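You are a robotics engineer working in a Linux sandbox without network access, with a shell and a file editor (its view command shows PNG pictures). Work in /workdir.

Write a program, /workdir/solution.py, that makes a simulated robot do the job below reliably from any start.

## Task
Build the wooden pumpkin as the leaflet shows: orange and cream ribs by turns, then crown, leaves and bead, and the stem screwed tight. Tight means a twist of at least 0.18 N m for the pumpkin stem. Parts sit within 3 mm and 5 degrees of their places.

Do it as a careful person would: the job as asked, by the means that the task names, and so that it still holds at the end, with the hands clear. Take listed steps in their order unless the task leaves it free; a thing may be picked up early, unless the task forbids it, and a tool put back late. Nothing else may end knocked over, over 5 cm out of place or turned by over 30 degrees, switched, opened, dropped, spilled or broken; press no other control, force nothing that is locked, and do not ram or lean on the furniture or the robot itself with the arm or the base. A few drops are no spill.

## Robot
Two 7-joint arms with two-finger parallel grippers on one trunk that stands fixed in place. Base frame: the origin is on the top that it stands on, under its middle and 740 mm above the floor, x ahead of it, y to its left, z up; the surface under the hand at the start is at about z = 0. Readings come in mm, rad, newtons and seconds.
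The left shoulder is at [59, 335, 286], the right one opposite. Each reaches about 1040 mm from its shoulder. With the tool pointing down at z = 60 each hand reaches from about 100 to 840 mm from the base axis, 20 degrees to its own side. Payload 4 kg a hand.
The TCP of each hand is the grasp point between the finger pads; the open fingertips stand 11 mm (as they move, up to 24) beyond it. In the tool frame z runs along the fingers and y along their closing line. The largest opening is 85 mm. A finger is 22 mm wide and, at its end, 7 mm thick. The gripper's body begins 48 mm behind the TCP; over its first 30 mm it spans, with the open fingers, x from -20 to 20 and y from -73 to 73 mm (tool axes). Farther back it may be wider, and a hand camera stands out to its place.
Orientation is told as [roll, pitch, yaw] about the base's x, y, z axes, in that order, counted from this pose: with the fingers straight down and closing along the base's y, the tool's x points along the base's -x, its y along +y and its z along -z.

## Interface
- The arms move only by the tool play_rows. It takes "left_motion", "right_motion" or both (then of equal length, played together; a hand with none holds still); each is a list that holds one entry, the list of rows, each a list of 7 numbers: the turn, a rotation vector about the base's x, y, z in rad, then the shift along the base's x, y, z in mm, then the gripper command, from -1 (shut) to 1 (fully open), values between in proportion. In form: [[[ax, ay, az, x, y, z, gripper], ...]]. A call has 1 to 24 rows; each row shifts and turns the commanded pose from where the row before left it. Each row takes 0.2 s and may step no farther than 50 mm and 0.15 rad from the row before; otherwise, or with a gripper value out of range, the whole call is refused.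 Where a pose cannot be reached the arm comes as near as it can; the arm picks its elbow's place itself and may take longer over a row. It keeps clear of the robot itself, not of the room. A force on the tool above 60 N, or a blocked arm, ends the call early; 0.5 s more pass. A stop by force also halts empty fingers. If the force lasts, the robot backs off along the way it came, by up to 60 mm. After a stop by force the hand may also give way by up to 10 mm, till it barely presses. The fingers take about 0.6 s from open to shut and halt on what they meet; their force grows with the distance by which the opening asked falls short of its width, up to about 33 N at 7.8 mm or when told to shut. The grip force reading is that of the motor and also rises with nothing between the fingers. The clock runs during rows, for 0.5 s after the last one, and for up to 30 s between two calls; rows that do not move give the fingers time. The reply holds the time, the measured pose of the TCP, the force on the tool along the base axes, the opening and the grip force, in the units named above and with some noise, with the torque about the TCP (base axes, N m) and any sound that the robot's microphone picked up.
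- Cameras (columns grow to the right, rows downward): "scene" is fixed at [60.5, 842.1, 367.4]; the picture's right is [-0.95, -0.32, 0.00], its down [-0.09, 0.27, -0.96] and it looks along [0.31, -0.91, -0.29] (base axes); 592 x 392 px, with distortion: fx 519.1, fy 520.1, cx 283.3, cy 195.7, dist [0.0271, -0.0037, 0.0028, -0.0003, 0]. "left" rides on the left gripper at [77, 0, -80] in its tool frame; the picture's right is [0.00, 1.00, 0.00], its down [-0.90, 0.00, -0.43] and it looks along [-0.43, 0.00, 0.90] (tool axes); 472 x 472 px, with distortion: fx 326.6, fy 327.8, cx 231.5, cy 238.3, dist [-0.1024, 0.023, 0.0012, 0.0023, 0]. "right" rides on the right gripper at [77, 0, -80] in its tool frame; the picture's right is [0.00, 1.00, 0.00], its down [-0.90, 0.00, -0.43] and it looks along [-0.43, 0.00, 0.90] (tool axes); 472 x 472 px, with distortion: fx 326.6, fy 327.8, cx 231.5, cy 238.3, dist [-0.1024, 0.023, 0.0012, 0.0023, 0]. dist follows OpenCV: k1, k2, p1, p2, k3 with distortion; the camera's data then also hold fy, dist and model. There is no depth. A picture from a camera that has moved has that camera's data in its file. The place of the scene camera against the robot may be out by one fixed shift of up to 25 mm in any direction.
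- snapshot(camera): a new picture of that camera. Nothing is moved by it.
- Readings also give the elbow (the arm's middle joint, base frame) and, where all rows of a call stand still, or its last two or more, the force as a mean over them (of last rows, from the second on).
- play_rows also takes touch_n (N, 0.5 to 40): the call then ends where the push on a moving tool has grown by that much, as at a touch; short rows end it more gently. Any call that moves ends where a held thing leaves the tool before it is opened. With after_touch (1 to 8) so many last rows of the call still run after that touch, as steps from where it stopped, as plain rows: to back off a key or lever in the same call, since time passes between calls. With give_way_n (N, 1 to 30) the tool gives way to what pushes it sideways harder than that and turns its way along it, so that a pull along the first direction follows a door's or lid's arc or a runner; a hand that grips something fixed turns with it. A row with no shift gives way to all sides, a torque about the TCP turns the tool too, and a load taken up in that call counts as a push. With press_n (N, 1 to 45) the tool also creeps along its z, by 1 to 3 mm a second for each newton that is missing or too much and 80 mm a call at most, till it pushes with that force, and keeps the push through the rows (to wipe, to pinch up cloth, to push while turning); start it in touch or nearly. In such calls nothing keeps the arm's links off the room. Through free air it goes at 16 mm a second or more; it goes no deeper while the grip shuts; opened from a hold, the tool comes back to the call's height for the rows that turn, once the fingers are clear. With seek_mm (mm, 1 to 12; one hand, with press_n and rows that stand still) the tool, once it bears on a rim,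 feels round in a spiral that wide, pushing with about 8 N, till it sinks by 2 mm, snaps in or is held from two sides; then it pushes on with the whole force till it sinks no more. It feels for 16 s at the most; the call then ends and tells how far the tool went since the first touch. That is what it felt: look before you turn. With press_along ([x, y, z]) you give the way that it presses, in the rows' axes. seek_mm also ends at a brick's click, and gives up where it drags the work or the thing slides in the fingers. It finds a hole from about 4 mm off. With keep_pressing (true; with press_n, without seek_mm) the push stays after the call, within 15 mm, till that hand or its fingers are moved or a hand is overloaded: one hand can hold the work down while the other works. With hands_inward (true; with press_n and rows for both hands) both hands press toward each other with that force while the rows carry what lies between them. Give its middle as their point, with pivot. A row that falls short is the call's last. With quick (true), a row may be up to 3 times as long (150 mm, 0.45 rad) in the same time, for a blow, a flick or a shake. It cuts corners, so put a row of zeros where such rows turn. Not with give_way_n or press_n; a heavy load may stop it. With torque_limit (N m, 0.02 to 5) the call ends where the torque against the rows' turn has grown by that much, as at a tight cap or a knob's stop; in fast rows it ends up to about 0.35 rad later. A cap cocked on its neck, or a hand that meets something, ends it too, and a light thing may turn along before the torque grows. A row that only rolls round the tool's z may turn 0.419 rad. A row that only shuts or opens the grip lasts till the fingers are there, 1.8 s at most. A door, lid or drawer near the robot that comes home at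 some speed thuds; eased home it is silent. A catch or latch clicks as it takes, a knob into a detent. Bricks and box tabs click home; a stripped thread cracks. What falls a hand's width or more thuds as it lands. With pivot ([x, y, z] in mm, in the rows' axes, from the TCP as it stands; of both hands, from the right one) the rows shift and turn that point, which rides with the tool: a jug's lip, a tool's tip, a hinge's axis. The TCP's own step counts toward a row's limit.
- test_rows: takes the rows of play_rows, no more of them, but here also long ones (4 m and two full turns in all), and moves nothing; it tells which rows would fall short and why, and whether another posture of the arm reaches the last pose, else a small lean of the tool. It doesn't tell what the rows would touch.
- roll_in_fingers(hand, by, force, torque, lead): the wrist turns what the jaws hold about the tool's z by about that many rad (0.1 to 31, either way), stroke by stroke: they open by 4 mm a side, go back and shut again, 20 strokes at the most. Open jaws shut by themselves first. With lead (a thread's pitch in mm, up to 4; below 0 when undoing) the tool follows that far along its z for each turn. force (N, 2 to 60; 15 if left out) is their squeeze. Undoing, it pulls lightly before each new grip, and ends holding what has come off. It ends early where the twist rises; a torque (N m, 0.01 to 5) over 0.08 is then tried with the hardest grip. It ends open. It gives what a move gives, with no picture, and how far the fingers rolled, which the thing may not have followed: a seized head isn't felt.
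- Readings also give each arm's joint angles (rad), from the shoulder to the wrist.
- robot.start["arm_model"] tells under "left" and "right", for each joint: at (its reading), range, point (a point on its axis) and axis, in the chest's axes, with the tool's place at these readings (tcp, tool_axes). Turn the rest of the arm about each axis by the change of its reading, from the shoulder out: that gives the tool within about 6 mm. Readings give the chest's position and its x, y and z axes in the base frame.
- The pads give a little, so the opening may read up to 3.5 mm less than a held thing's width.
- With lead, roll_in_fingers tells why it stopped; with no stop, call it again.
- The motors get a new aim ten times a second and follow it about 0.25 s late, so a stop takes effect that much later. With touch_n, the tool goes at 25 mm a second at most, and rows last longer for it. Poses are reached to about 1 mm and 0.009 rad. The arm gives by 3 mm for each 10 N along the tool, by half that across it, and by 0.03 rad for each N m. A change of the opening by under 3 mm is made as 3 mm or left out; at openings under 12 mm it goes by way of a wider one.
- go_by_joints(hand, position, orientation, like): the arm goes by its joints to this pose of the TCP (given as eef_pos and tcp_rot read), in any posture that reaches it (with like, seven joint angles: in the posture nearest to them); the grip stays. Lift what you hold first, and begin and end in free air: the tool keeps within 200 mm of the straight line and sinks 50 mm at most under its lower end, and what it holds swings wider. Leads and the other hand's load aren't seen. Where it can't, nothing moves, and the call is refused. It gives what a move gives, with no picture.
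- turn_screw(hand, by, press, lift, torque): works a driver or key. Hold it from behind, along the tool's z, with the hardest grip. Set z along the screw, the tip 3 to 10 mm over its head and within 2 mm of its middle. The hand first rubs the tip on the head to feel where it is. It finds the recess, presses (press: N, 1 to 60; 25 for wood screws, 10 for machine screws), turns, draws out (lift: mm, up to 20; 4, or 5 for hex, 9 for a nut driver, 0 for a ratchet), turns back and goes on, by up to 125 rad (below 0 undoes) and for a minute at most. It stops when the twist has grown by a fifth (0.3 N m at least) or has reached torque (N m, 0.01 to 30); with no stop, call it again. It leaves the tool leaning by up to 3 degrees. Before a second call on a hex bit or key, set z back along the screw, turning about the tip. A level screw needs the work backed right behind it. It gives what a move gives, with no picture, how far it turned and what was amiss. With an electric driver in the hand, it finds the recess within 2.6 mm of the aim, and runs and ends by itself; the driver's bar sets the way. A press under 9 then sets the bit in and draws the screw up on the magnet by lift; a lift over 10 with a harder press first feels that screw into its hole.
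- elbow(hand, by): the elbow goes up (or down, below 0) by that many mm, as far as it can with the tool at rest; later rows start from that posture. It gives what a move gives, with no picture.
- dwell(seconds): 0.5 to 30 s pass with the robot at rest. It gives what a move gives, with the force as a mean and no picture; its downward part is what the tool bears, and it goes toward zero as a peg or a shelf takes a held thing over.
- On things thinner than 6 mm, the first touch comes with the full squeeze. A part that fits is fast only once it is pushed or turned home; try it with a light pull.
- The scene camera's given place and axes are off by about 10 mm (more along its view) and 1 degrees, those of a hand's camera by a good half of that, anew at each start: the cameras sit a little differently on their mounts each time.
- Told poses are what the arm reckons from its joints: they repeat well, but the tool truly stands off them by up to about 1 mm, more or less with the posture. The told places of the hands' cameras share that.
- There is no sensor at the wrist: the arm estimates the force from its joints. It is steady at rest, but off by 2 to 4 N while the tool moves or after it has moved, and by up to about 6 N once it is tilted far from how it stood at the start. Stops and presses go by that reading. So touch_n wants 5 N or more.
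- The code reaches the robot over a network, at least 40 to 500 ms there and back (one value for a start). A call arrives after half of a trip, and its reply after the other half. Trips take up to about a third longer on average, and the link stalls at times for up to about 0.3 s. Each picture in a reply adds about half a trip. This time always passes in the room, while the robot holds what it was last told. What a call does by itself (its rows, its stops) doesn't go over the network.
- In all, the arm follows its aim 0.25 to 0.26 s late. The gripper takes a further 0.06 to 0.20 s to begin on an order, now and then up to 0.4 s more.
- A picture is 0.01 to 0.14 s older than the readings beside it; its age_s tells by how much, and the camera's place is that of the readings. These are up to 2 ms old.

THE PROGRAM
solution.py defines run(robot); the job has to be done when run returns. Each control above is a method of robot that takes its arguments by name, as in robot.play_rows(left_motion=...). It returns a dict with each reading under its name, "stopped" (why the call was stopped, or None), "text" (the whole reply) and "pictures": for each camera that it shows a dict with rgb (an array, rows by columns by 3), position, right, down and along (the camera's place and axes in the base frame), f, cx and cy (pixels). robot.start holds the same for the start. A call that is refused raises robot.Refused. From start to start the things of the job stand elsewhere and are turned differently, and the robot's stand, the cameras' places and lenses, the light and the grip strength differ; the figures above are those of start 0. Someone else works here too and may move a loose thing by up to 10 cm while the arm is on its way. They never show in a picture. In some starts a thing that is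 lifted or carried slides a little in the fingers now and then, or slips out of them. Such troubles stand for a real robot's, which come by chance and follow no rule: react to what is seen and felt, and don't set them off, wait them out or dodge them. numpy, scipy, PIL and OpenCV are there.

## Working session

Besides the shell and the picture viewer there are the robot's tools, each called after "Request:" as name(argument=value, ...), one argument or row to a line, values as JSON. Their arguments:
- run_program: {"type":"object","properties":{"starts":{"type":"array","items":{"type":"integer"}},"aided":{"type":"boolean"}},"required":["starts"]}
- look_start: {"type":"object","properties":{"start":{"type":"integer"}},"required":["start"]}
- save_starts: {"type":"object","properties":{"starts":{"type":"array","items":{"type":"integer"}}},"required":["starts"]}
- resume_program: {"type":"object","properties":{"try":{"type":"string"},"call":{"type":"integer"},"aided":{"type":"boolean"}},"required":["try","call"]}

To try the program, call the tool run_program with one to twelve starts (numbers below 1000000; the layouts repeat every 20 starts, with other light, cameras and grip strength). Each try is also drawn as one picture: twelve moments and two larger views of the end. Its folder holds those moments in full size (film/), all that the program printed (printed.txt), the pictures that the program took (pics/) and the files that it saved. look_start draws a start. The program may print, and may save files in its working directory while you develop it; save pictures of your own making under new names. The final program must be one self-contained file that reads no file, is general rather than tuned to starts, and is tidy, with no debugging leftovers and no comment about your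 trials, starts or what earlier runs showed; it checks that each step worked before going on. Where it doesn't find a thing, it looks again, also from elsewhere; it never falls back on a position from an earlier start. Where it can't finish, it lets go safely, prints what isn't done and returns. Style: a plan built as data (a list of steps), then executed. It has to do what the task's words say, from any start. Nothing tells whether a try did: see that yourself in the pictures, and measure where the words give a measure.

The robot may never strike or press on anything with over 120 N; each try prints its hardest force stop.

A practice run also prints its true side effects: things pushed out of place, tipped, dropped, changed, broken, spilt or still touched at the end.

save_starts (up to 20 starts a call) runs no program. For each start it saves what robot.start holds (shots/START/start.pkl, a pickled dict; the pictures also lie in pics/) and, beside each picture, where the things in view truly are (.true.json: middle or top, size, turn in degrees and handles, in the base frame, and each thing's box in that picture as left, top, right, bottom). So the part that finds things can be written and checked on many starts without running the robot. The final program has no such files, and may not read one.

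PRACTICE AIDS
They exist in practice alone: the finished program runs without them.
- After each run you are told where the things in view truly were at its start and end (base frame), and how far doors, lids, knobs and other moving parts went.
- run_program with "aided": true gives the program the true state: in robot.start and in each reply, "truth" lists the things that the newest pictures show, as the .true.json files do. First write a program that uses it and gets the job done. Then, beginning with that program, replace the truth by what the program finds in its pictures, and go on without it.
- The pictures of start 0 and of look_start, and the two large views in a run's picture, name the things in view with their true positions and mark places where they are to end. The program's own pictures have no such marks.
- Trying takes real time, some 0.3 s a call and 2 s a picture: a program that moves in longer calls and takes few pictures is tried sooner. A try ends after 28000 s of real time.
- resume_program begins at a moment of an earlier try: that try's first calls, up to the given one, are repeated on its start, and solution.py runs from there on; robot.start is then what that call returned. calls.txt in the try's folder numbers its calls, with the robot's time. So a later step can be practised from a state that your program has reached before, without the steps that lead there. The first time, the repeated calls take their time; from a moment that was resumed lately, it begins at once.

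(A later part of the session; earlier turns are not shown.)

```bash
cd /workdir; cat src/d_finding.py src/e_arm.py src/f_grasps.py
```

```text
# ------------------------------------------------------------------ finding things by colour, as seen from above

# Colours against that of the bench top (see shades), each with how far it strays.
COLOURS = {
    "bench": ((0.0, 0.0, -0.15), (0.035, 0.04, 0.45)),
    "paper": ((0.13, 0.04, 0.4), (0.06, 0.07, 0.3)),
    "walnut": ((0.3, -0.1, -0.42), (0.08, 0.1, 0.4)),
    "bark": ((0.3, -0.11, -0.75), (0.1, 0.1, 0.35)),
    "beech": ((0.23, -0.16, 0.0), (0.07, 0.08, 0.45)),
    "cream": ((0.17, -0.08, 0.05), (0.05, 0.07, 0.45)),
    "orange": ((0.72, -0.52, -0.6), (0.2, 0.22, 0.5)),
    "yellow": ((0.3, -0.6, 0.0), (0.1, 0.2, 0.4)),
    "green": ((-0.04, -0.16, -0.35), (0.04, 0.05, 0.3)),
}
CELL = 4.0
GRID = np.stack(np.meshgrid(np.arange(-500, 1000, CELL), np.arange(-1000, 1000, CELL), [0.0]), -1)[:, :, 0]


def shades(view):
    """For each pixel the logarithms of red over green, of blue over green, and of green."""
    red, green, blue = np.log(view.blurred() + 4).transpose(2, 0, 1)
    return np.dstack([red - green, blue - green, green])


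def bench_tint(views):
    """The shade of the bench top in one camera's pictures: what prevails in front of the robot."""
    points, samples = GRID[norm(GRID - (300, 0, 0), axis=-1) < 250], []
    for view in views:
        pixels = view.pixels(points)
        samples.append(view.sample(shades(view), pixels[None])[0][view.shows(pixels)])
    samples = np.vstack(samples)
    tint = np.median(samples, 0)
    for _ in range(4):
        tint = np.median(samples[norm((samples - tint)[:, :2], axis=1) < 0.08], 0)
    return tint


def colour_votes(view, colours, known):
    """For each pixel a vote (1: one of these colours, -1: the bench top) and its weight, nil where a known thing is."""
    shade = shades(view) - view.hand.tint
    bench, *others = [np.exp(-(((shade - middle) / spread) ** 2).sum(-1) ** 2 / 16)
                      for middle, spread in map(COLOURS.get, ("bench", *colours))]
    vote = np.max([0 * bench, *others], 0) - bench
    votes = np.float32(np.dstack([vote, 0.3 + 0.7 * np.abs(vote)]))
    for shape, pose in [*known, view.fingers]:
        for solid in shape.solids:
            corners = view.pixels(carry(pose, solid.corners))
            if corners.min() > -1000:
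                cv2.fillConvexPoly(votes, cv2.convexHull(np.int32(corners)), (0, 0))
    return votes


def from_above(views, votes, height):
    """What the votes come to over each cell of the grid at this height, and their weight. Near pictures count more."""
    points, total = GRID + (0, 0, height), np.zeros((2, *GRID.shape[:2]), np.float32)
    for view, image in zip(views, votes):
        pixels = view.pixels(points)
        nearness = view.shows(pixels) * (500 / norm(points - view.pose[:3, 3], axis=-1)) ** 2
        total += nearness * view.sample(image, pixels).transpose(2, 0, 1)
    return total[0] / (total[1] + 0.1), total[1]


def bench_outline(views):
    """The corners of the bench top, anticlockwise."""
    bare = from_above(views, [colour_votes(view, [], []) for view in views], 0)[0] < -0.3
    bare = cv2.morphologyEx(np.uint8(bare), cv2.MORPH_OPEN, np.ones((7, 7)))
    return anticlockwise(cv2.boxPoints(cv2.minAreaRect(np.float32(GRID[bare > 0, :2]))))


def sides_of(corners):
    """For each side of a convex outline its outward normal and its distance from the origin."""
    outward = unit(np.roll(corners, -1, 0) - corners)[:, ::-1] * [1, -1]
    return np.column_stack([outward, np.zeros(len(corners)), (corners * outward).sum(1)])


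def depth_within(corners, points):
    sides = sides_of(corners)
    return (sides[:, 3] - points @ sides[:, :3].T).min(-1)


def rough_pose(layer, shape, resting, allowed):
    """The pose on the bench at which a shape is most of its colours and has most bench round it, and a score up to 1."""
    points = carry(resting, shape.points)
    reach, top = norm(points[:, :2], axis=1).max(), points[:, 2].max()
    gap = 2 + 0.06 * top
    half = int((reach + 3 * gap + 8) / CELL) + 1
    cells = CELL * np.stack(np.meshgrid(*[np.arange(-half, half + 1)] * 2, [0]), -1)[:, :, 0]
    heights = np.arange(min(10, top / 2), min(top, 140), 40)
    distances = np.array([shape.distance(resting, cells + (0, 0, z)) for z in heights])
    ring = np.abs(distances.min(0) - 2 * gap - 4) < gap + 4
    stencils, best = np.float32([-1.0 * ring / ring.sum(), *((distances < 0) / (distances < 0).sum())]), (-1.0, None)
    for yaw in range(0, 360, 360 if shape in ROUND else 10):
        matrix = cv2.getRotationMatrix2D((half, half), -yaw, 1)
        around, *layers = (cv2.filter2D(layer(z), -1, cv2.warpAffine(stencil, matrix, stencil.shape))
                           for z, stencil in zip([0, *heights], stencils))
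        score = np.sqrt(np.maximum(around, 0) * np.maximum(sum(layers), 0)) * allowed
        if score.max() > best[0]:
            best = score.max(), flat(*GRID.reshape(-1, 3)[score.argmax(), :2], radians(yaw)) @ resting
    return best


def snug_pose(views, votes, shape, pose, known):
    """Shifts and turns a pose till the shape's outline parts its colours from the bench. Gives a score and the pose."""
    size = norm(shape.high - shape.middle)
    for reach in size * np.array([0.3, 0.15, 0.15, 0.07, 0.03]):
        poses, scores = nearby_poses(pose, shape.middle, reach, (shape not in ROUND) * 1.5 * reach / size, 3), 0.0
        for view, image in zip(views, votes):
            point, normal, rim = visible_edges(view, shape, pose, known)
            if (~rim).sum() > 10:
                scale = view.focal[0] / norm(carry(pose, shape.middle) - view.pose[:3, 3])
                blur, every = max(1.5, 0.3 * reach * scale), 1 + len(point) // 150
                image = cv2.GaussianBlur(image[..., 0], (0, 0), blur)
                steps = steps_across(view, image, poses, point[~rim][::every], blur * normal[~rim][::every])
                scores = scores - steps.sum(1) * every * scale
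        pose = poses[np.argmax(scores)] if np.any(scores) else pose
    return np.max(scores), pose


def likely_pose(views, shape, colours, restings, known, allowed):
    """Where a thing most likely rests on the bench, by its colours. Gives a score up to 1 and the pose."""
    votes = [colour_votes(view, colours, known) for view in views]
    layer = lru_cache(lambda height: np.minimum(from_above(views, votes, height)[0], allowed))
    rough = [rough_pose(layer, shape, resting, allowed) for resting in restings]
    poses = [pivoted(pose, shape.middle, yaw) for _, pose in rough for yaw in (0, np.pi)[:1 if shape in ROUND else 2]]
    snug = [snug_pose(views, votes, shape, pose, known) for pose in poses]
    return max(score for score, _ in rough), max(snug, key=lambda scored: scored[0])[1]

# ------------------------------------------------------------------ arms, obstacles and free ways

class Arm:
    """The kinematics of one arm. Postures are planned with the elbow straight above the arm's line."""

    def __init__(self, model, chest):
        rest, points, axes = chest.copy(), [], []
        for angle, point, axis in zip(model["at"], np.array(model["point"]), unit(np.array(model["axis"]))):
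            points.append(carry(rest, point))
            axes.append(rest[:3, :3] @ axis)
            rest = rest @ shift(*point) @ turn(*(-angle * axis)) @ shift(*-point)
        self.shoulder = np.append(points[0][:2], points[1][2])
        self.lengths = np.diff([points[1][2], points[3][2], points[5][2], carry(rest, model["tcp"])[2]])
        self.signs = np.sign(np.sum(axes, axis=1))
        self.tool_turn = np.eye(4)
        self.tool_turn[:3, :3] = Rotation.from_matrix(rest[:3, :3] @ np.transpose(model["tool_axes"])).as_matrix()
        self.low, self.high = np.sort(np.array(model["range"]) * self.signs[:, None], axis=1).T
        self.low[3], self.low[5] = 0.3, 0.2

    def forward(self, joints):
        """Tool poses, elbows and wrists for a stack of postures."""
        upper = Rotation.from_euler("ZYZ", joints[:, :3])
        lower = upper * Rotation.from_euler("YZ", joints[:, 3:5])
        hand = lower * Rotation.from_euler("YZ", joints[:, 5:])
        elbow = self.shoulder + upper.apply([0, 0, self.lengths[0]])
        wrist = elbow + lower.apply([0, 0, self.lengths[1]])
        poses = np.tile(np.eye(4), (len(joints), 1, 1))
        poses[:, :3, :3] = hand.as_matrix()
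        poses[:, :3, 3] = wrist + hand.apply([0, 0, self.lengths[2]])
        return poses @ self.tool_turn, elbow, wrist

    def inverse(self, poses):
        """Postures for a stack of tool poses, and how many rad each keeps from the joints' ends."""
        upper, lower, hand = self.lengths
        reach = poses[:, :3, 3] - hand * poses[:, :3, 2] - self.shoulder
        cosine = ((reach ** 2).sum(1) - upper ** 2 - lower ** 2) / (2 * upper * lower)
        bend = np.arccos(np.clip(cosine, -1, 1))
        heading = np.arctan2(reach[:, 1], reach[:, 0])
        lean = (np.arctan2(norm(reach[:, :2], axis=1), reach[:, 2])
                - np.arctan2(lower * np.sin(bend), upper + lower * np.cos(bend)))
        forearm = Rotation.from_euler("ZY", np.column_stack([heading, lean + bend])).as_matrix()
        rest = forearm.transpose(0, 2, 1) @ poses[:, :3, :3] @ self.tool_turn[:3, :3].T
        joints = np.column_stack([heading, lean, 0 * lean, bend, np.arctan2(rest[:, 1, 2], rest[:, 0, 2]),
                                  np.arccos(np.clip(rest[:, 2, 2], -1, 1)), np.arctan2(rest[:, 2, 1], -rest[:, 2, 0])])
        return joints, self.slack(joints)

    def slack(self, joints):
        return (np.minimum(joints - self.low, self.high - joints) - [0.2, 0, 0, 0, 0.3, 0.02, 0.15]).min(-1)

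    def links(self, joints):
        """Tool poses, and the middles of balls (LINK_RADII) that cover the arm from the shoulder on."""
        poses, elbow, wrist = self.forward(joints)
        flange = poses[:, :3, 3] - 200 * poses[:, :3, 2]
        spans = [(self.shoulder, elbow, 8), (elbow, wrist, 6), (wrist, flange, 3)]
        return poses, np.stack([a + (b - a) * k / n for a, b, n in spans for k in range(1, n + 1)], 1)


LINK_RADII = np.array([52.0] * 7 + [60.0] + [50.0] * 5 + [52.0] + [42.0] * 3)
NO_POINTS = np.zeros((0, 3))

# What is around an arm: shapes with their poses, and the links of the other arm.
Around = namedtuple("Around", "shapes links")


class Thing:
    """Something on the bench. Its place is its pose on its support: the bench (None), a thing or a hand."""

    def __init__(self, name, shape, colours, grasps=(), restings=(np.eye(4),)):
        self.name, self.shape, self.colours, self.grasps, self.restings = name, shape, colours, grasps, restings
        self.place = self.support = self.seat = None
        self.misses = 0

    def put(self, place, support=None):
        self.place, self.support = place, support

    @property
    def pose(self):
        if self.place is None or self.support is None:
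            return self.place
        return None if self.support.pose is None else self.support.pose @ self.place

    @property
    def middle(self):
        return carry(self.pose, self.shape.middle)


class Room:
    """What the arms must keep clear of."""

    def __init__(self, arms, things):
        self.things = things
        self.fixed = [(TRUNK, np.eye(4))] + [(Shape(Solid(circle(49, 16), [0, arm.shoulder[2] + 50])),
                                              shift(*arm.shoulder[:2])) for arm in arms]
        self.bench, self.wall, self.unsure = None, None, []

    def on(self, support):
        return [thing for thing in self.things if thing.support is support]

    def placed(self, without=()):
        """Shapes and poses of the things that stand at a known place."""
        return [(thing.shape, thing.pose) for thing in self.things if thing.pose is not None
                and thing not in without and (thing.support is None or thing.support in self.things)]

    def whole(self, thing):
        """The shape of a thing together with all that sits on it."""
        if not self.on(thing):
            return thing.shape
        return Shape(*thing.shape.solids,
                     *(solid.moved(part.place) for part in self.on(thing) for solid in part.shape.solids))

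    def distance(self, points, obstacles, within):
        """Distance of points from the obstacles and the wall."""
        result = np.full(points.shape[:-1], 1e3) if self.wall is None else self.wall[3] - points @ self.wall[:3]
        low, high = points.reshape(-1, 3).min(0), points.reshape(-1, 3).max(0)
        for shape, pose in obstacles:
            middle = carry(pose, shape.middle)
            if norm(middle - np.clip(middle, low, high)) < norm(shape.high - shape.middle) + within:
                result = np.minimum(result, shape.distance(pose, points, within))
        return result

    def clearance(self, arm, joints, width, around, load=NO_POINTS):
        """The room round arm, hand and the load's points in each of these postures; big parts must leave more."""
        poses, links = arm.links(joints)
        hand = hand_shape(round(width)).points
        spare = np.append(np.interp(-hand[:, 2], [0, 45, 110], [0, 3, 8]), np.zeros(len(load)))
        points = carry(poses, np.vstack([hand, load]))
        strayed = np.stack([carry(turn(z=lag), links[:, 7] - arm.shoulder) for lag in (-0.7, 0.7)], 1) + arm.shoulder
        rooms = [points[..., 2] + 8 - 2 * spare,
                 self.distance(points, around.shapes, 40) - spare,
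                 self.distance(points, self.fixed, 40) - 6,
                 norm(points[:, ::5, None] - links[:, None, :6], axis=-1) - LINK_RADII[0] - 5,
                 np.minimum(self.distance(links, around.shapes, 100), links[..., 2]) - LINK_RADII - 12,
                 self.distance(links[:, 3:], self.fixed, 100) - LINK_RADII[3:] - 10,
                 self.distance(strayed, [], 100) - LINK_RADII[7],
                 norm(points[:, ::5, None] - around.links, axis=-1) - LINK_RADII - 22,
                 norm(links[:, :, None] - around.links, axis=-1) - LINK_RADII - LINK_RADII[:, None] - 25]
        return np.min([room.reshape(len(joints), -1).min(1) for room in rooms], 0)


def joint_way(start, end):
    """How far it is between postures, each joint counting by how much it swings the hand."""
    return norm((end - start) * [1.5, 1.5, 1, 1.2, 1, 1, 0.4], axis=-1)


def joint_line(start, end, step=0.06):
    return np.linspace(start, end, 2 + int(joint_way(start, end) / step))


def pose_line(corners, step=12.0):
    """Poses along straight lines through these corner poses."""
    poses = [corners[0]]
    for start, end in zip(corners, corners[1:]):
        rotation, way = turn_between(start, end), end[:3, 3] - start[:3, 3]
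        count = 1 + int(max(norm(way) / step, norm(rotation) / 0.08))
        for part in np.arange(1, count + 1) / count:
            pose = turn(*(part * rotation)) @ start
            pose[:3, 3] = start[:3, 3] + part * way
            poses.append(pose)
    return np.array(poses)


def stopovers(arm, start, goal):
    """Postures that a way may lead through: above, behind and beside both ends, and scattered high between them."""
    poses, _, wrists = arm.forward(np.array([start, goal]))
    raised = np.array([shift(*(pull * (arm.shoulder - wrist)[:2]), up) @ pose @ shift(z=-back)
                       for pose, wrist in zip(poses, wrists) for pull in (0.0, 0.15, -0.15)
                       for up, back in ((70, 0), (0, 70), (150, 0), (70, 90), (260, 0))])
    beside = np.array([shift(*way, 35) @ pose for pose in poses for way in circle(55, 6)])
    joints, slack = arm.inverse(np.vstack([raised, beside]))
    chance = np.random.default_rng(0).uniform(size=(60, 7))
    scattered = start + (goal - start) * chance[:, :1]
    scattered[:, 0] += 1.4 * (chance[:, 1] - 0.5)
    scattered[:, 1] = chance[:, 2] * 0.9 - 0.3
    scattered[:, 3] = 1.1 + 0.9 * chance[:, 3] - 0.8 * scattered[:, 1]
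    scattered[:, 4] *= chance[:, 4]
    scattered[:, 5] = np.minimum(np.pi - scattered[:, 1] - scattered[:, 3], 1.9)
    scattered[:, 6] = start[6] + (goal - start)[6] * chance[:, 6]
    return np.vstack([joints[slack > 0], scattered[arm.slack(scattered) > 0]])


def free_way(arm, start, goal, clearance, margin):
    """Corner postures of a clear way between two postures, or None. Near its ends it may have less room."""
    corners = np.vstack([start, goal, stopovers(arm, start, goal)])
    first, last = clearance(corners[:2]) - 1.5

    def clear(joints):
        needed = np.minimum(first + 25 * joint_way(start, joints), last + 25 * joint_way(goal, joints))
        return clearance(joints) > np.minimum(needed, margin)

    @lru_cache(maxsize=None)
    def passable(one, other):
        line = joint_line(corners[one], corners[other])
        return all(clear(line[k::4]).all() for k in (2, 0, 1, 3) if k < len(line))

    if passable(0, 1):
        return corners[:2]
    corners = corners[clear(corners)]
    lengths = joint_way(corners[:, None], corners) + 0.3
    for _ in range(400):
        before, route = dijkstra(lengths, indices=1, return_predecessors=True)[1], [0]
        if before[0] < 0:
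            break
        while route[-1] != 1:
            route.append(before[route[-1]])
        blocked = next((leg for leg in zip(route, route[1:]) if not passable(*leg)), None)
        if blocked is None:
            return corners[route]
        lengths[blocked] = lengths[blocked[::-1]] = np.inf
    return None


# ------------------------------------------------------------------ ways to hold each part

# A grasp: the tool's pose in the part's frame, the opening before and the width in the grip, a cost,
# and whether a part that is held like this can be fitted to the pumpkin.
Grasp = namedtuple("Grasp", "pose opening width cost fits")
DOWN = np.diag([-1.0, 1.0, -1.0, 1.0])
LEANS = (0, 10, -10, 20, -20, 30, -30, 40, -40)

# How a rib and the stem lie on the bench.
RIB_LYING = [shift(z=3) @ turn(x=side * np.pi / 2) @ shift(-68, 0, -80) for side in (1, -1)]
STEM_LYING = shift(z=13) @ turn(y=radians(94)) @ shift(z=-22.5)


def edge_grasp(pose, x, y, heading, width, lean, flip, cost=0.0, fits=True):
    """Takes a thing that lies at this pose by its edges, around the point x, y, fingertips just off the top."""
    lean = radians(lean)
    corner = shift(x, y, 1.0) @ turn(z=heading) @ shift(x=-np.clip(12 * lean, -2, 2)) @ turn(y=lean)
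    tool = corner @ shift(x=-np.clip(40 * lean, -8.5, 8.5)) @ DOWN @ shift(z=-fingertip(width)) @ flip
    return Grasp(inv(pose) @ tool, min(85, width + 20), width, cost + (lean / 0.3) ** 2, fits)


def rib_grasps():
    """By the faces at the top of the arch, leaning in the rib's plane; or across the band, as it lies flat."""
    grasps = [Grasp(shift(68, 0, 126) @ turn(y=radians(lean)) @ DOWN @ shift(z=-12) @ flip, 20, 6,
                    (lean / 20) ** 2 + 1.5 * (flip is FLIPS[0]), True)
              for lean in (0, 10, -10, 20, -20, 30, 40) for flip in FLIPS]
    for pose in RIB_LYING:
        for x, z, slope in ((88.2, 85.5, 90), (84.4, 64.6, 70), (75.7, 48.9, 51), (63.2, 37.3, 35)):
            along = pose[:3, :3] @ [np.cos(radians(slope)), 0, np.sin(radians(slope))]
            grasps += [edge_grasp(pose, *carry(pose, (x, 0, z))[:2], np.arctan2(along[1], along[0]), 21, lean, flip, 1, False)
                       for lean in LEANS[:7] for flip in FLIPS]
    return grasps


def disc_grasps(width):
    return [edge_grasp(np.eye(4), 0, 0, radians(heading), width, lean, FLIPS[0])
            for heading in range(0, 360, 12) for lean in LEANS]


def leaf_grasps(shape):
    """Across the eye, where the rod can't tip it; or, only to move it, across the blade or end to end."""
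    outline = shape.solids[0].outline
    widest = outline[outline[:, 1].argmax()]
    holds = [(-2 * np.cos(heading), heading, 26, abs(heading), True) for heading in radians([0, 12, -12])]
    holds += [(widest[0] - 2, 0, 2 * widest[1], 0.0, False)]
    holds += [(shape.middle[0], np.pi / 2, np.ptp(outline[:, 0]), 2.0, False)] * int(np.ptp(outline[:, 0]) < 70)
    return [edge_grasp(np.eye(4), x, 0, heading, width, lean, flip, cost + 1.5 * fits * (flip is FLIPS[0]), fits)
            for x, heading, width, cost, fits in holds for lean in LEANS for flip in FLIPS]


def stem_grasps():
    """Along its axis, to screw it on; or from the side, leaning far enough to stand it up."""
    grasps = [Grasp(flat(0, 0, radians(heading), 24) @ DOWN @ shift(z=-fingertip(23)), 44, 23, 0.0, True)
              for heading in range(30, 360, 60)]
    return grasps + [edge_grasp(STEM_LYING, 10 - 0.17 * lean, 0, 0, 26, lean, flip, abs(lean) / 15 - (lean / 17) ** 2, False)
                     for lean in (*LEANS, 45, 50, 55, 60) for flip in FLIPS]


def rod_grasps():
    """By the smooth part of the rod."""
    return [Grasp(flat(0, 0, radians(heading), 155) @ turn(y=radians(lean)) @ DOWN @ shift(z=-8), 32, 8, (lean / 20) ** 2, False)
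            for heading in range(0, 360, 30) for lean in (0, 20, -20)]
```

```bash
cd /workdir; cat src/g_hand.py src/h_moving.py src/i_watching.py
```

```text
# ------------------------------------------------------------------ driving one hand

GIVE = 0.3  # how far the arm yields to each newton


class Hand:
    """One arm with its gripper and its camera. The aim is the pose that the arm was last told to take."""

    def __init__(self, robot, side):
        self.robot, self.side = robot, side
        self.arm = Arm(robot.start["arm_model"][side], shift(*robot.start["chest position"]))
        self.load = self.grasp = None
        self.note(robot.start)
        self.aim, self.opening = self.pose, self.width
        self.camera = inv(self.pose) @ View(robot.start["pictures"][side], self).told
        self.mounting, self.calibrated, self.tint, self.rest = np.eye(4), False, None, None

    def note(self, reply):
        reading = {key.partition("_")[2]: value for key, value in reply.items() if key.startswith(self.side)}
        self.pose = shift(*reading["eef_pos"])
        self.pose[:3, :3] = Rotation.from_euler("xyz", reading["tcp_rot"]).as_matrix() @ DOWN[:3, :3]
        self.width, self.joints, self.elbow = reading["width"], reading["joint angles"], np.array(reading["elbow"])
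        self.force, self.moment = np.array(reading["wrist_force"]), np.array(reading["moment"])
        self.reply = reply
        if self.load and not self.opening and (self.width < self.grasp.width / 2 or "left the tool" in str(reply["stopped"])):
            thing, self.load, self.aim = self.load, None, self.pose
            thing.put(thing.pose)
            raise Lost(thing)
        return reply["stopped"]

    @property
    def posture(self):
        return self.arm.inverse(self.pose[None])[0][0]

    def rows(self, poses):
        command = float(np.clip(self.opening / 42.5 - 1, -1, 1))
        return [[*turn_between(start, end).tolist(), *(end - start)[:3, 3].tolist(), command]
                for start, end in zip([self.aim, *poses], poses)]

    def play(self, poses, **options):
        """Goes through these poses, one a row. Tells why it stopped early, if it did."""
        for first in range(0, len(poses), 24):
            some = poses[first:first + 24]
            stopped = self.note(self.robot.play_rows(**{self.side + "_motion": [self.rows(some)]}, **options))
            if stopped:
                line = pose_line([self.aim, *some], 0.2)
                nearest = min(line, key=lambda pose: apart(pose, self.pose))
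                self.aim = nearest if apart(nearest, self.pose) < 3 else self.pose
                return stopped
            self.aim = some[-1] if apart(some[-1], self.pose) < 8 else self.pose
        return None

    def move(self, *corners, step=20.0, **options):
        return self.play(pose_line([self.aim, *corners], step)[1:], **options)

    def glide(self, *corners, **options):
        """A move that is meant to meet nothing."""
        if stopped := self.move(*corners, **options):
            raise Failed(stopped)

    def press(self, poses, force, **options):
        """Goes through these poses while it pushes down, and takes the push off again."""
        stopped = self.play(poses, press_n=force, press_along=[0, 0, -1], **options)
        self.aim = self.pose if stopped else shift(z=-GIVE * force) @ self.pose
        self.play([self.pose])

    def grip(self, opening):
        self.opening = opening
        self.play([self.aim])

    def follow(self, way):
        """Goes along straight lines in joint space through these postures."""
        poses = []
        for start, end in zip(way, way[1:]):
            line = self.arm.forward(joint_line(start, end, 0.008))[0]
            rows = np.cumsum([0] + [max(norm((b - a)[:3, 3]) / 40, norm(turn_between(a, b)) / 0.125)
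                                    for a, b in zip(line, line[1:])])
            marks = np.linspace(0, rows[-1], 2 + int(rows[-1]))
            poses += [line[np.abs(rows - mark).argmin()] for mark in marks]
        return self.play(poses)

    @property
    def twisted(self):
        """Whether the arm has strayed from the kind of posture that the plans reckon with."""
        return abs(self.joints[2]) > 1.4 or norm(self.arm.forward(self.posture[None])[1][0] - self.elbow) > 170

    def swing_to(self, pose):
        """Goes to a pose high in free air by the joints, ending with the elbow up."""
        angles = Rotation.from_matrix(pose[:3, :3] @ DOWN[:3, :3]).as_euler("xyz")
        like = self.arm.inverse(pose[None])[0][0] * self.arm.signs
        self.note(self.robot.go_by_joints(hand=self.side, position=pose[:3, 3].tolist(),
                                          orientation=angles.tolist(), like=like.tolist()))
        self.aim = pose if apart(pose, self.pose) < 5 else self.pose

    def wait(self, seconds=0.5):
        self.note(self.robot.dwell(seconds=seconds))

    def look(self):
        self.wait()
        if apart(self.aim, self.pose) > 2.5:
            self.aim = self.pose
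        return View(self.robot.snapshot(camera=self.side)["pictures"][self.side], self)


# ------------------------------------------------------------------ the shop, and moving about in it

class Shop:
    """The robot, the kit and what is known of where everything is."""

    def __init__(self, robot):
        self.robot = robot
        self.hands = [Hand(robot, side) for side in ("left", "right")]
        self.working = self.hands[0]
        things = [Thing("leaflet", LEAFLET, ["paper"]), Thing("base", BASE, ["walnut"], rod_grasps()),
                  Thing("crown", CROWN, ["walnut"], disc_grasps(66)), Thing("bead", BEAD, ["beech"], disc_grasps(28)),
                  Thing("large leaf", LARGE_LEAF, ["green"], leaf_grasps(LARGE_LEAF)),
                  Thing("small leaf", SMALL_LEAF, ["yellow"], leaf_grasps(SMALL_LEAF)),
                  Thing("stem", STEM, ["bark"], stem_grasps(), [STEM_LYING, np.eye(4)])]
        for colour, shown in (("orange", ["orange"]), ("cream", ["cream", "beech"])):
            things.append(rack := Thing(f"{colour} rack", RACK, shown))
            for number, seat in enumerate(RACK_SEATS, 1):
                things.append(rib := Thing(f"{colour} rib {number}", RIB, [colour], rib_grasps(), RIB_LYING))
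                rib.put(seat, rack)
        self.things = {thing.name: thing for thing in things}
        self.base = self.things["base"]
        self.room = Room([hand.arm for hand in self.hands], things)

    def other(self, hand):
        return self.hands[hand is self.hands[0]]

    def around(self, hand, without=(), posture=None):
        """What a hand must keep clear of. The other arm rests, unless it holds something or has a posture given."""
        other = self.other(hand)
        if posture is None:
            posture = other.posture if other.load and other.load not in without else other.rest
        (tool,), (links,) = other.arm.links(posture[None])
        shapes = self.room.placed(without) + self.room.unsure + [(hand_shape(round(other.width)), tool)]
        if other.load and other.load not in without:
            shapes.append((other.load.shape, tool @ other.load.place))
        return Around(shapes, links)


def choose_rests(shop):
    """Gives each arm a folded posture, as far to its own side as the wall allows.

    An arm that stands by the wall must not lean back, as its elbow may then swing to any side.
    """
    for hand in shop.hands:
        outward, around = np.sign(hand.arm.shoulder[1]), Around([], np.full((len(LINK_RADII), 3), 1e4))
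        cramped = shop.room.distance(hand.arm.shoulder[None], [], 0)[0] < 260
        if cramped:
            hand.arm.low[1] = 0.06
        poses = np.array([flat(*hand.arm.shoulder[:2], outward * radians(heading))
                          @ flat(370 if cramped else 270, 0, outward * np.pi / 2, 430) @ DOWN for heading in range(60, -31, -15)])
        postures = hand.arm.inverse(poses)[0]
        room = shop.room.clearance(hand.arm, postures, 85, around)
        hand.rest = postures[np.argmax(room > min(room.max() - 5, 35))]


def carried_points(hand):
    """Points in the tool's frame that stand for the load, as it is and after sliding a little."""
    if hand.load is None:
        return np.array([[0, side * hand.width / 2, 42.0] for side in (-1, 0, 1)])
    points = carry(hand.load.place, hand.load.shape.points)
    return np.vstack([points, points[::3] + [0, 0, 10]])


def go(shop, hand, goal):
    """Takes the hand by a clear way to a posture, with the other arm where it is."""
    around, load = shop.around(hand, posture=shop.other(hand).posture), carried_points(hand)
    clearance = partial(shop.room.clearance, hand.arm, width=hand.width, around=around, load=load)
    for tries_left in (3, 2, 1, 0):
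        if apart(hand.pose, hand.arm.forward(goal[None])[0][0]) < 5:
            return
        ways = (free_way(hand.arm, hand.posture, goal, clearance, margin) for margin in (20, 11, 5))
        way = next((way for way in ways if way is not None), None)
        if way is None or not tries_left:
            raise NoWay(f"the {hand.side} hand has no clear way")
        if stopped := hand.follow(way):
            raise Failed(stopped)
        if tries_left < 3:
            hand.aim = hand.pose


def rest(shop, hand):
    go(shop, hand, hand.rest)
    if hand.twisted:
        with suppress(shop.robot.Refused):
            hand.swing_to(hand.aim)


def travel(shop, hand, pose):
    """Takes the hand to a pose. The other arm first gets out of the way, unless it holds something."""
    if shop.other(hand).load is None:
        rest(shop, shop.other(hand))
        shop.working = hand
    if hand.twisted and hand.load is None:
        rest(shop, hand)
    go(shop, hand, hand.arm.inverse(pose[None])[0][0])


def room_along(shop, hand, corners, width, around, load=NO_POINTS):
    """The clearance of a hand that goes straight through these poses; below zero if it can't."""
    joints, slack = hand.arm.inverse(pose_line(corners, 15.0))
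    if slack.min() < 0 or np.abs(np.diff(joints, axis=0)).max(initial=0) > 0.6:
        return -1.0
    return shop.room.clearance(hand.arm, joints, width, around, load).min()


def effort(hand, poses):
    """How awkward each of these poses is for the hand, infinite if it is out of reach; and the postures."""
    joints, slack = hand.arm.inverse(poses)
    stretch = norm(poses[:, :2, 3] - hand.arm.shoulder[:2], axis=1)
    lowest = carry(poses, [(102, 0, -85), (-57, 0, -86), (0, 0, -200)])[..., 2].min(1)
    return np.where((slack > 0.02) & (lowest > 9), 4 * np.maximum(0.3 - slack, 0) + (np.maximum(stretch - 400, 0) / 200) ** 2, np.inf), joints


VIEW_LEANS = np.array([(forward, aside) for _ in range(18) for forward in (-40, -20, 0, 20, 40) for aside in (-20, 0, 20)])
VIEW_TURNS = np.array([turn(z=radians(20 * (k // 15))) @ turn(radians(aside), radians(forward)) @ DOWN
                       for k, (forward, aside) in enumerate(VIEW_LEANS)])


def leaning(lean=(0, 0), unlike=()):
    """The wish for a view with the tool leaning about so, and from another side than in the given views."""
    def cost(cameras):
        likeness = [np.exp(-(norm(cameras[:, :3, :3] - view.told[:3, :3], axis=(1, 2)) / 1.2) ** 2) for view in unlike]
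        return norm(VIEW_LEANS - lean, axis=1) / 15 + 2.5 * sum(likeness)
    return cost


def viewpoints(shop, hand, point, distance, wish, without):
    """The best clear poses from which a hand sees a point, each with its cost."""
    cameras, poses = VIEW_TURNS @ hand.camera, VIEW_TURNS.copy()
    eyes = point - distance * cameras[:, :3, :3] @ unit(np.array([0, -0.15, 1]))
    poses[:, :3, 3] = eyes - cameras[:, :3, 3]
    costs, joints = effort(hand, poses)
    costs += wish(cameras) + 0.5 * joint_way(joints, hand.posture) + (hand is not shop.working)
    spots = point + np.array([(0, 0, 8), (25, 0, 8), (-25, 0, 8), (0, 25, 8), (0, -25, 8)])
    screens, around, found = shop.room.placed(without) + shop.room.fixed, shop.around(hand), []
    for k in np.argsort(costs)[:np.isfinite(costs).sum()]:
        if sum(cost < costs[k] for cost, *_ in found) >= 3:
            break
        if shop.room.clearance(hand.arm, joints[k:k + 1], hand.width, around, carried_points(hand))[0] > 15:
            hidden = np.any([shape.hides(place, spots, eyes[k], 2.0) for shape, place in screens], 0).mean()
            way = shop.room.clearance(hand.arm, joint_line(hand.posture, joints[k], 0.5), hand.width, around)
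            found.append((costs[k] + 6 * hidden + max(-way.min(), 0) / 25, hand, poses[k]))
    return found


def look_at(shop, point, distance, wish=leaning(), hands=None, without=()):
    """Takes a picture of a point from a clear place, with a free hand."""
    options = [option for hand in hands or [hand for hand in shop.hands if hand.load is None]
               for option in viewpoints(shop, hand, point, distance, wish, without)]
    for _, hand, pose in sorted(options, key=lambda option: option[0])[:4]:
        with suppress(NoWay):
            travel(shop, hand, pose)
            return hand.look()
    raise NoWay("no hand can look there")


# ------------------------------------------------------------------ measuring where things are

def family(shop, thing):
    return [thing, *shop.room.on(thing)]


def in_the_way(shop, thing):
    """Everything else that may hide a thing."""
    held = [(hand.load.shape, hand.load.pose) for hand in shop.hands if hand.load not in (None, thing)]
    held += [(finger_shape(round(hand.width)), hand.pose) for hand in shop.hands if hand.load is thing]
    return shop.room.placed(family(shop, thing)) + shop.room.fixed + held


def fit_on_bench(shop, thing, view, reach=0.0, swing=0.0):
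    """Fits a thing that rests on the bench to a picture, first searching that far round its last known pose."""
    shape, others, pose = shop.room.whole(thing), in_the_way(shop, thing), thing.pose
    if thing.shape in (BASE, RACK):
        pose = level(pose)
        spread = (3, 3, 1, 0.003, 0.003, 0.05) if view.hand.calibrated else (8, 8, 8, 0.02, 0.02, 0.1)
    else:
        spread = (3, 3, 0, 0, 0, 0.1 * (shape not in ROUND))
    if reach:
        poses = nearby_poses(pose, shape.middle, reach, swing * (spread[5] > 0), int(reach / 1.7))
        pose = best_pose(view, shape, poses, others)
    return fit_pose([view], shape, pose, spread, others)


def seen(fit):
    return fit.share > 0.5 and fit.count >= 25


def calibrate(shop, hand):
    """Finds how the hand's camera sits on its mount, from pictures of the base from several sides."""
    base, first, views, matches = shop.base, level(shop.base.pose), [], []

    def errors(guess):
        pose, mounting = first @ flat(*guess[:3]), nudge(guess[3:])
        return np.concatenate([found.weight * misfit(view, pose, found, view.told @ mounting)
                               for view, found in zip(views, matches)] + [guess / [30, 30, 1, 3, 3, 3, 0.005, 0.005, 0.005]])

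    hand.grip(85)
    guess, hand.mounting = np.zeros(9), np.eye(4)
    for lean, distance in [((0, 0), 290), ((-20, 0), 250), ((0, 20), 240), ((20, 0), 250), ((0, -20), 290), ((-20, 0), 240)]:
        view = look_at(shop, carry(base.pose, (0, 0, 60)), distance, leaning(lean, views), [hand], [base])
        fit = fit_on_bench(shop, base, view, 26, SLOT_ANGLE / 2)
        log("   calibrate", hand.side, round(fit.share, 2), fit.count, fit.pose[:3, 3])
        if not seen(fit):
            raise Lost(base)
        pose = fit.pose @ turn(z=SLOT_ANGLE * round(wrap(yaw_of(base.pose) - yaw_of(fit.pose)) / SLOT_ANGLE))
        views.append(view)
        matches.append(match_edges(view, BASE, pose, in_the_way(shop, base), 0))
        for tolerance in (5.0, 0.6):
            result = least_squares(errors, guess, loss="soft_l1", f_scale=tolerance, x_scale="jac")
            guess = result.x
        base.put(first @ flat(*guess[:3]))
        hand.mounting = nudge(guess[3:])
    log("   mounting", guess[3:6], 1000 * guess[6:], np.quantile(np.abs(result.fun), 0.8))
    if np.quantile(np.abs(result.fun), 0.8) > 1.2:
        raise Failed("the pictures of the base do not agree")
    hand.calibrated = True


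def measure(shop, thing, view):
    """Takes the pose of a thing on the bench from a close picture."""
    fit = fit_on_bench(shop, thing, view, 8 * (thing.shape not in (BASE, RACK)), 0.15)
    log("   measure", thing.name, round(fit.share, 2), fit.count, (inv(thing.pose) @ fit.pose)[:3, 3], 1000 * turn_between(thing.pose, fit.pose))
    if not seen(fit):
        raise Lost(thing)
    thing.put(fit.pose)


def sits(shop, thing, view):
    """Whether a part is to be seen in its seat. A leaf may droop and be turned there; its turn is noted."""
    loose, seat = thing.shape in LEAVES, thing.seat.pose
    spread = (1, 1, 3, 0.04, 0.2, 0.1) if loose else (1, 1, 3, 0.03, 0.03, 0.03)
    fits = [fit_pose([view], thing.shape, seat @ turn(y=droop), spread, in_the_way(shop, thing), seat if loose else None)
            for droop in (0, 0.14)[:1 + loose]]
    fit = max(fits, key=lambda fit: fit.share)
    off = inv(seat) @ fit.pose
    log("   sits", thing.name, round(fit.share, 2), fit.count, carry(off, thing.shape.middle) - thing.shape.middle, 1000 * turn_between(np.eye(4), off), true_offset(shop, None, thing.seat.pose, thing))
    if loose:
        thing.put(thing.seat.place @ turn(z=yaw_of(off)), thing.seat.support)
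    point = np.zeros(3) if loose else thing.shape.middle
    return fit.share > 0.72 and fit.count >= 20 and abs((carry(off, point) - point)[2]) < 3.5


def fit_in_hand(shop, hand, view, spread, search=False):
    """Fits the hand's load to a picture; the search covers the ways in which it can slide between the pads."""
    thing, pads = hand.load, hand.pose @ shift(z=fingertip(hand.width) - 8)
    pose, others = thing.pose, in_the_way(shop, thing)
    if search:
        slides = itertools.product(np.linspace(-12, 12, 17), np.linspace(-12, 12, 17), np.linspace(-0.24, 0.24, 17))
        poses = pads @ np.array([shift(x, 0, z) @ turn(y=angle) for x, z, angle in slides]) @ inv(pads) @ pose
        pose = best_pose(view, thing.shape, poses, others)
    fit = fit_pose([view], thing.shape, pose, spread, others, pads)
    change = inv(pads) @ fit.pose @ inv(thing.pose) @ pads
    log("   hold", thing.name, round(fit.share, 2), fit.count, change[:3, 3], 1000 * turn_between(np.eye(4), change), "width", hand.width, true_offset(shop, hand, fit.pose))
    return fit


def edge_on(hand):
    """Whether the hand holds a rib by its faces, so that its own camera sees only the rib's edge."""
    return hand.load.shape is RIB and abs(hand.load.place[1, 1]) > 0.9


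def check_hold(shop, hand, view):
    """Corrects the load's pose in the fingers from the hand's own picture. Tells whether that was enough.

    Of a rib's edge only the lean and the offset across its plane are trusted; a slide within it is merely noticed.
    """
    thing = hand.load
    if edge_on(hand):
        fit = fit_in_hand(shop, hand, view, (2, 1, 2, 0.003, 0, 0.003))
        enough = fit.share > 0.5 and norm(carry(fit.pose, thing.shape.middle) - thing.middle) < 3.2
        fit = fit_in_hand(shop, hand, view, (0, 1, 0, 0.003, 0, 0.003))
    else:
        fit = fit_in_hand(shop, hand, view, (2, 1, 1, 0.015, 0.04, 0.05))
        if fit.share < 0.75:
            searched = fit_in_hand(shop, hand, view, (3, 1, 3, 0.015, 0.1, 0.1), True)
            fit = searched if searched.share > fit.share + 0.08 else fit
        enough = seen(fit)
    if seen(fit):
        thing.put(inv(hand.pose) @ fit.pose, hand)
    return enough


def look_from_side(shop, hand):
    """Measures with the other hand's camera how the load has slid, against the pads in the same picture."""
    def face_on(cameras):
        facing = np.abs(cameras[:, :3, 2] @ hand.pose[:3, 1])
        return np.where(facing > 0.72, 8 - 8 * facing, np.inf)

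    thing, other = hand.load, shop.other(hand)
    view = look_at(shop, thing.middle, 230, face_on, [other])
    hand.wait()
    fit = fit_in_hand(shop, hand, view, (3, 1.5, 3, 0, 0.1, 0), True)
    tool = hand.pose @ shift(y=hand.pose[:3, 1] @ (carry(fit.pose, thing.shape.middle) - thing.middle))
    pads = fit_pose([view], pad_shape(hand.width), tool, (2, 0, 2, 0, 0, 0),
                    [(thing.shape, fit.pose), (knuckle_shape(hand.width), tool)], tool)
    log("   side pads", round(pads.share, 2), pads.count, (inv(hand.pose) @ pads.pose)[:3, 3])
    rest(shop, other)
    if not seen(fit):
        raise NoWay(f"the {thing.name} is not to be seen from the side")
    thing.put(inv(pads.pose if pads.share > 0.5 and pads.count > 15 else tool) @ fit.pose, hand)


def look_over_load(shop, hand):
    """Has the other hand look at the load: where it is, else held up in front of the robot."""
    try:
        look_from_side(shop, hand)
    except NoWay:
        here, poses = hand.aim, np.array([flat(400, 0, radians(yaw), 340) @ DOWN for yaw in range(0, 360, 30)])
        costs = effort(hand, poses)[0] + 3 * np.abs(poses[:, 1, 0])
        travel(shop, hand, poses[costs.argmin()])
        with suppress(NoWay):
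            look_from_side(shop, hand)
        travel(shop, hand, here)


def know_hold(shop, hand, view):
    if not check_hold(shop, hand, view):
        look_over_load(shop, hand)
```

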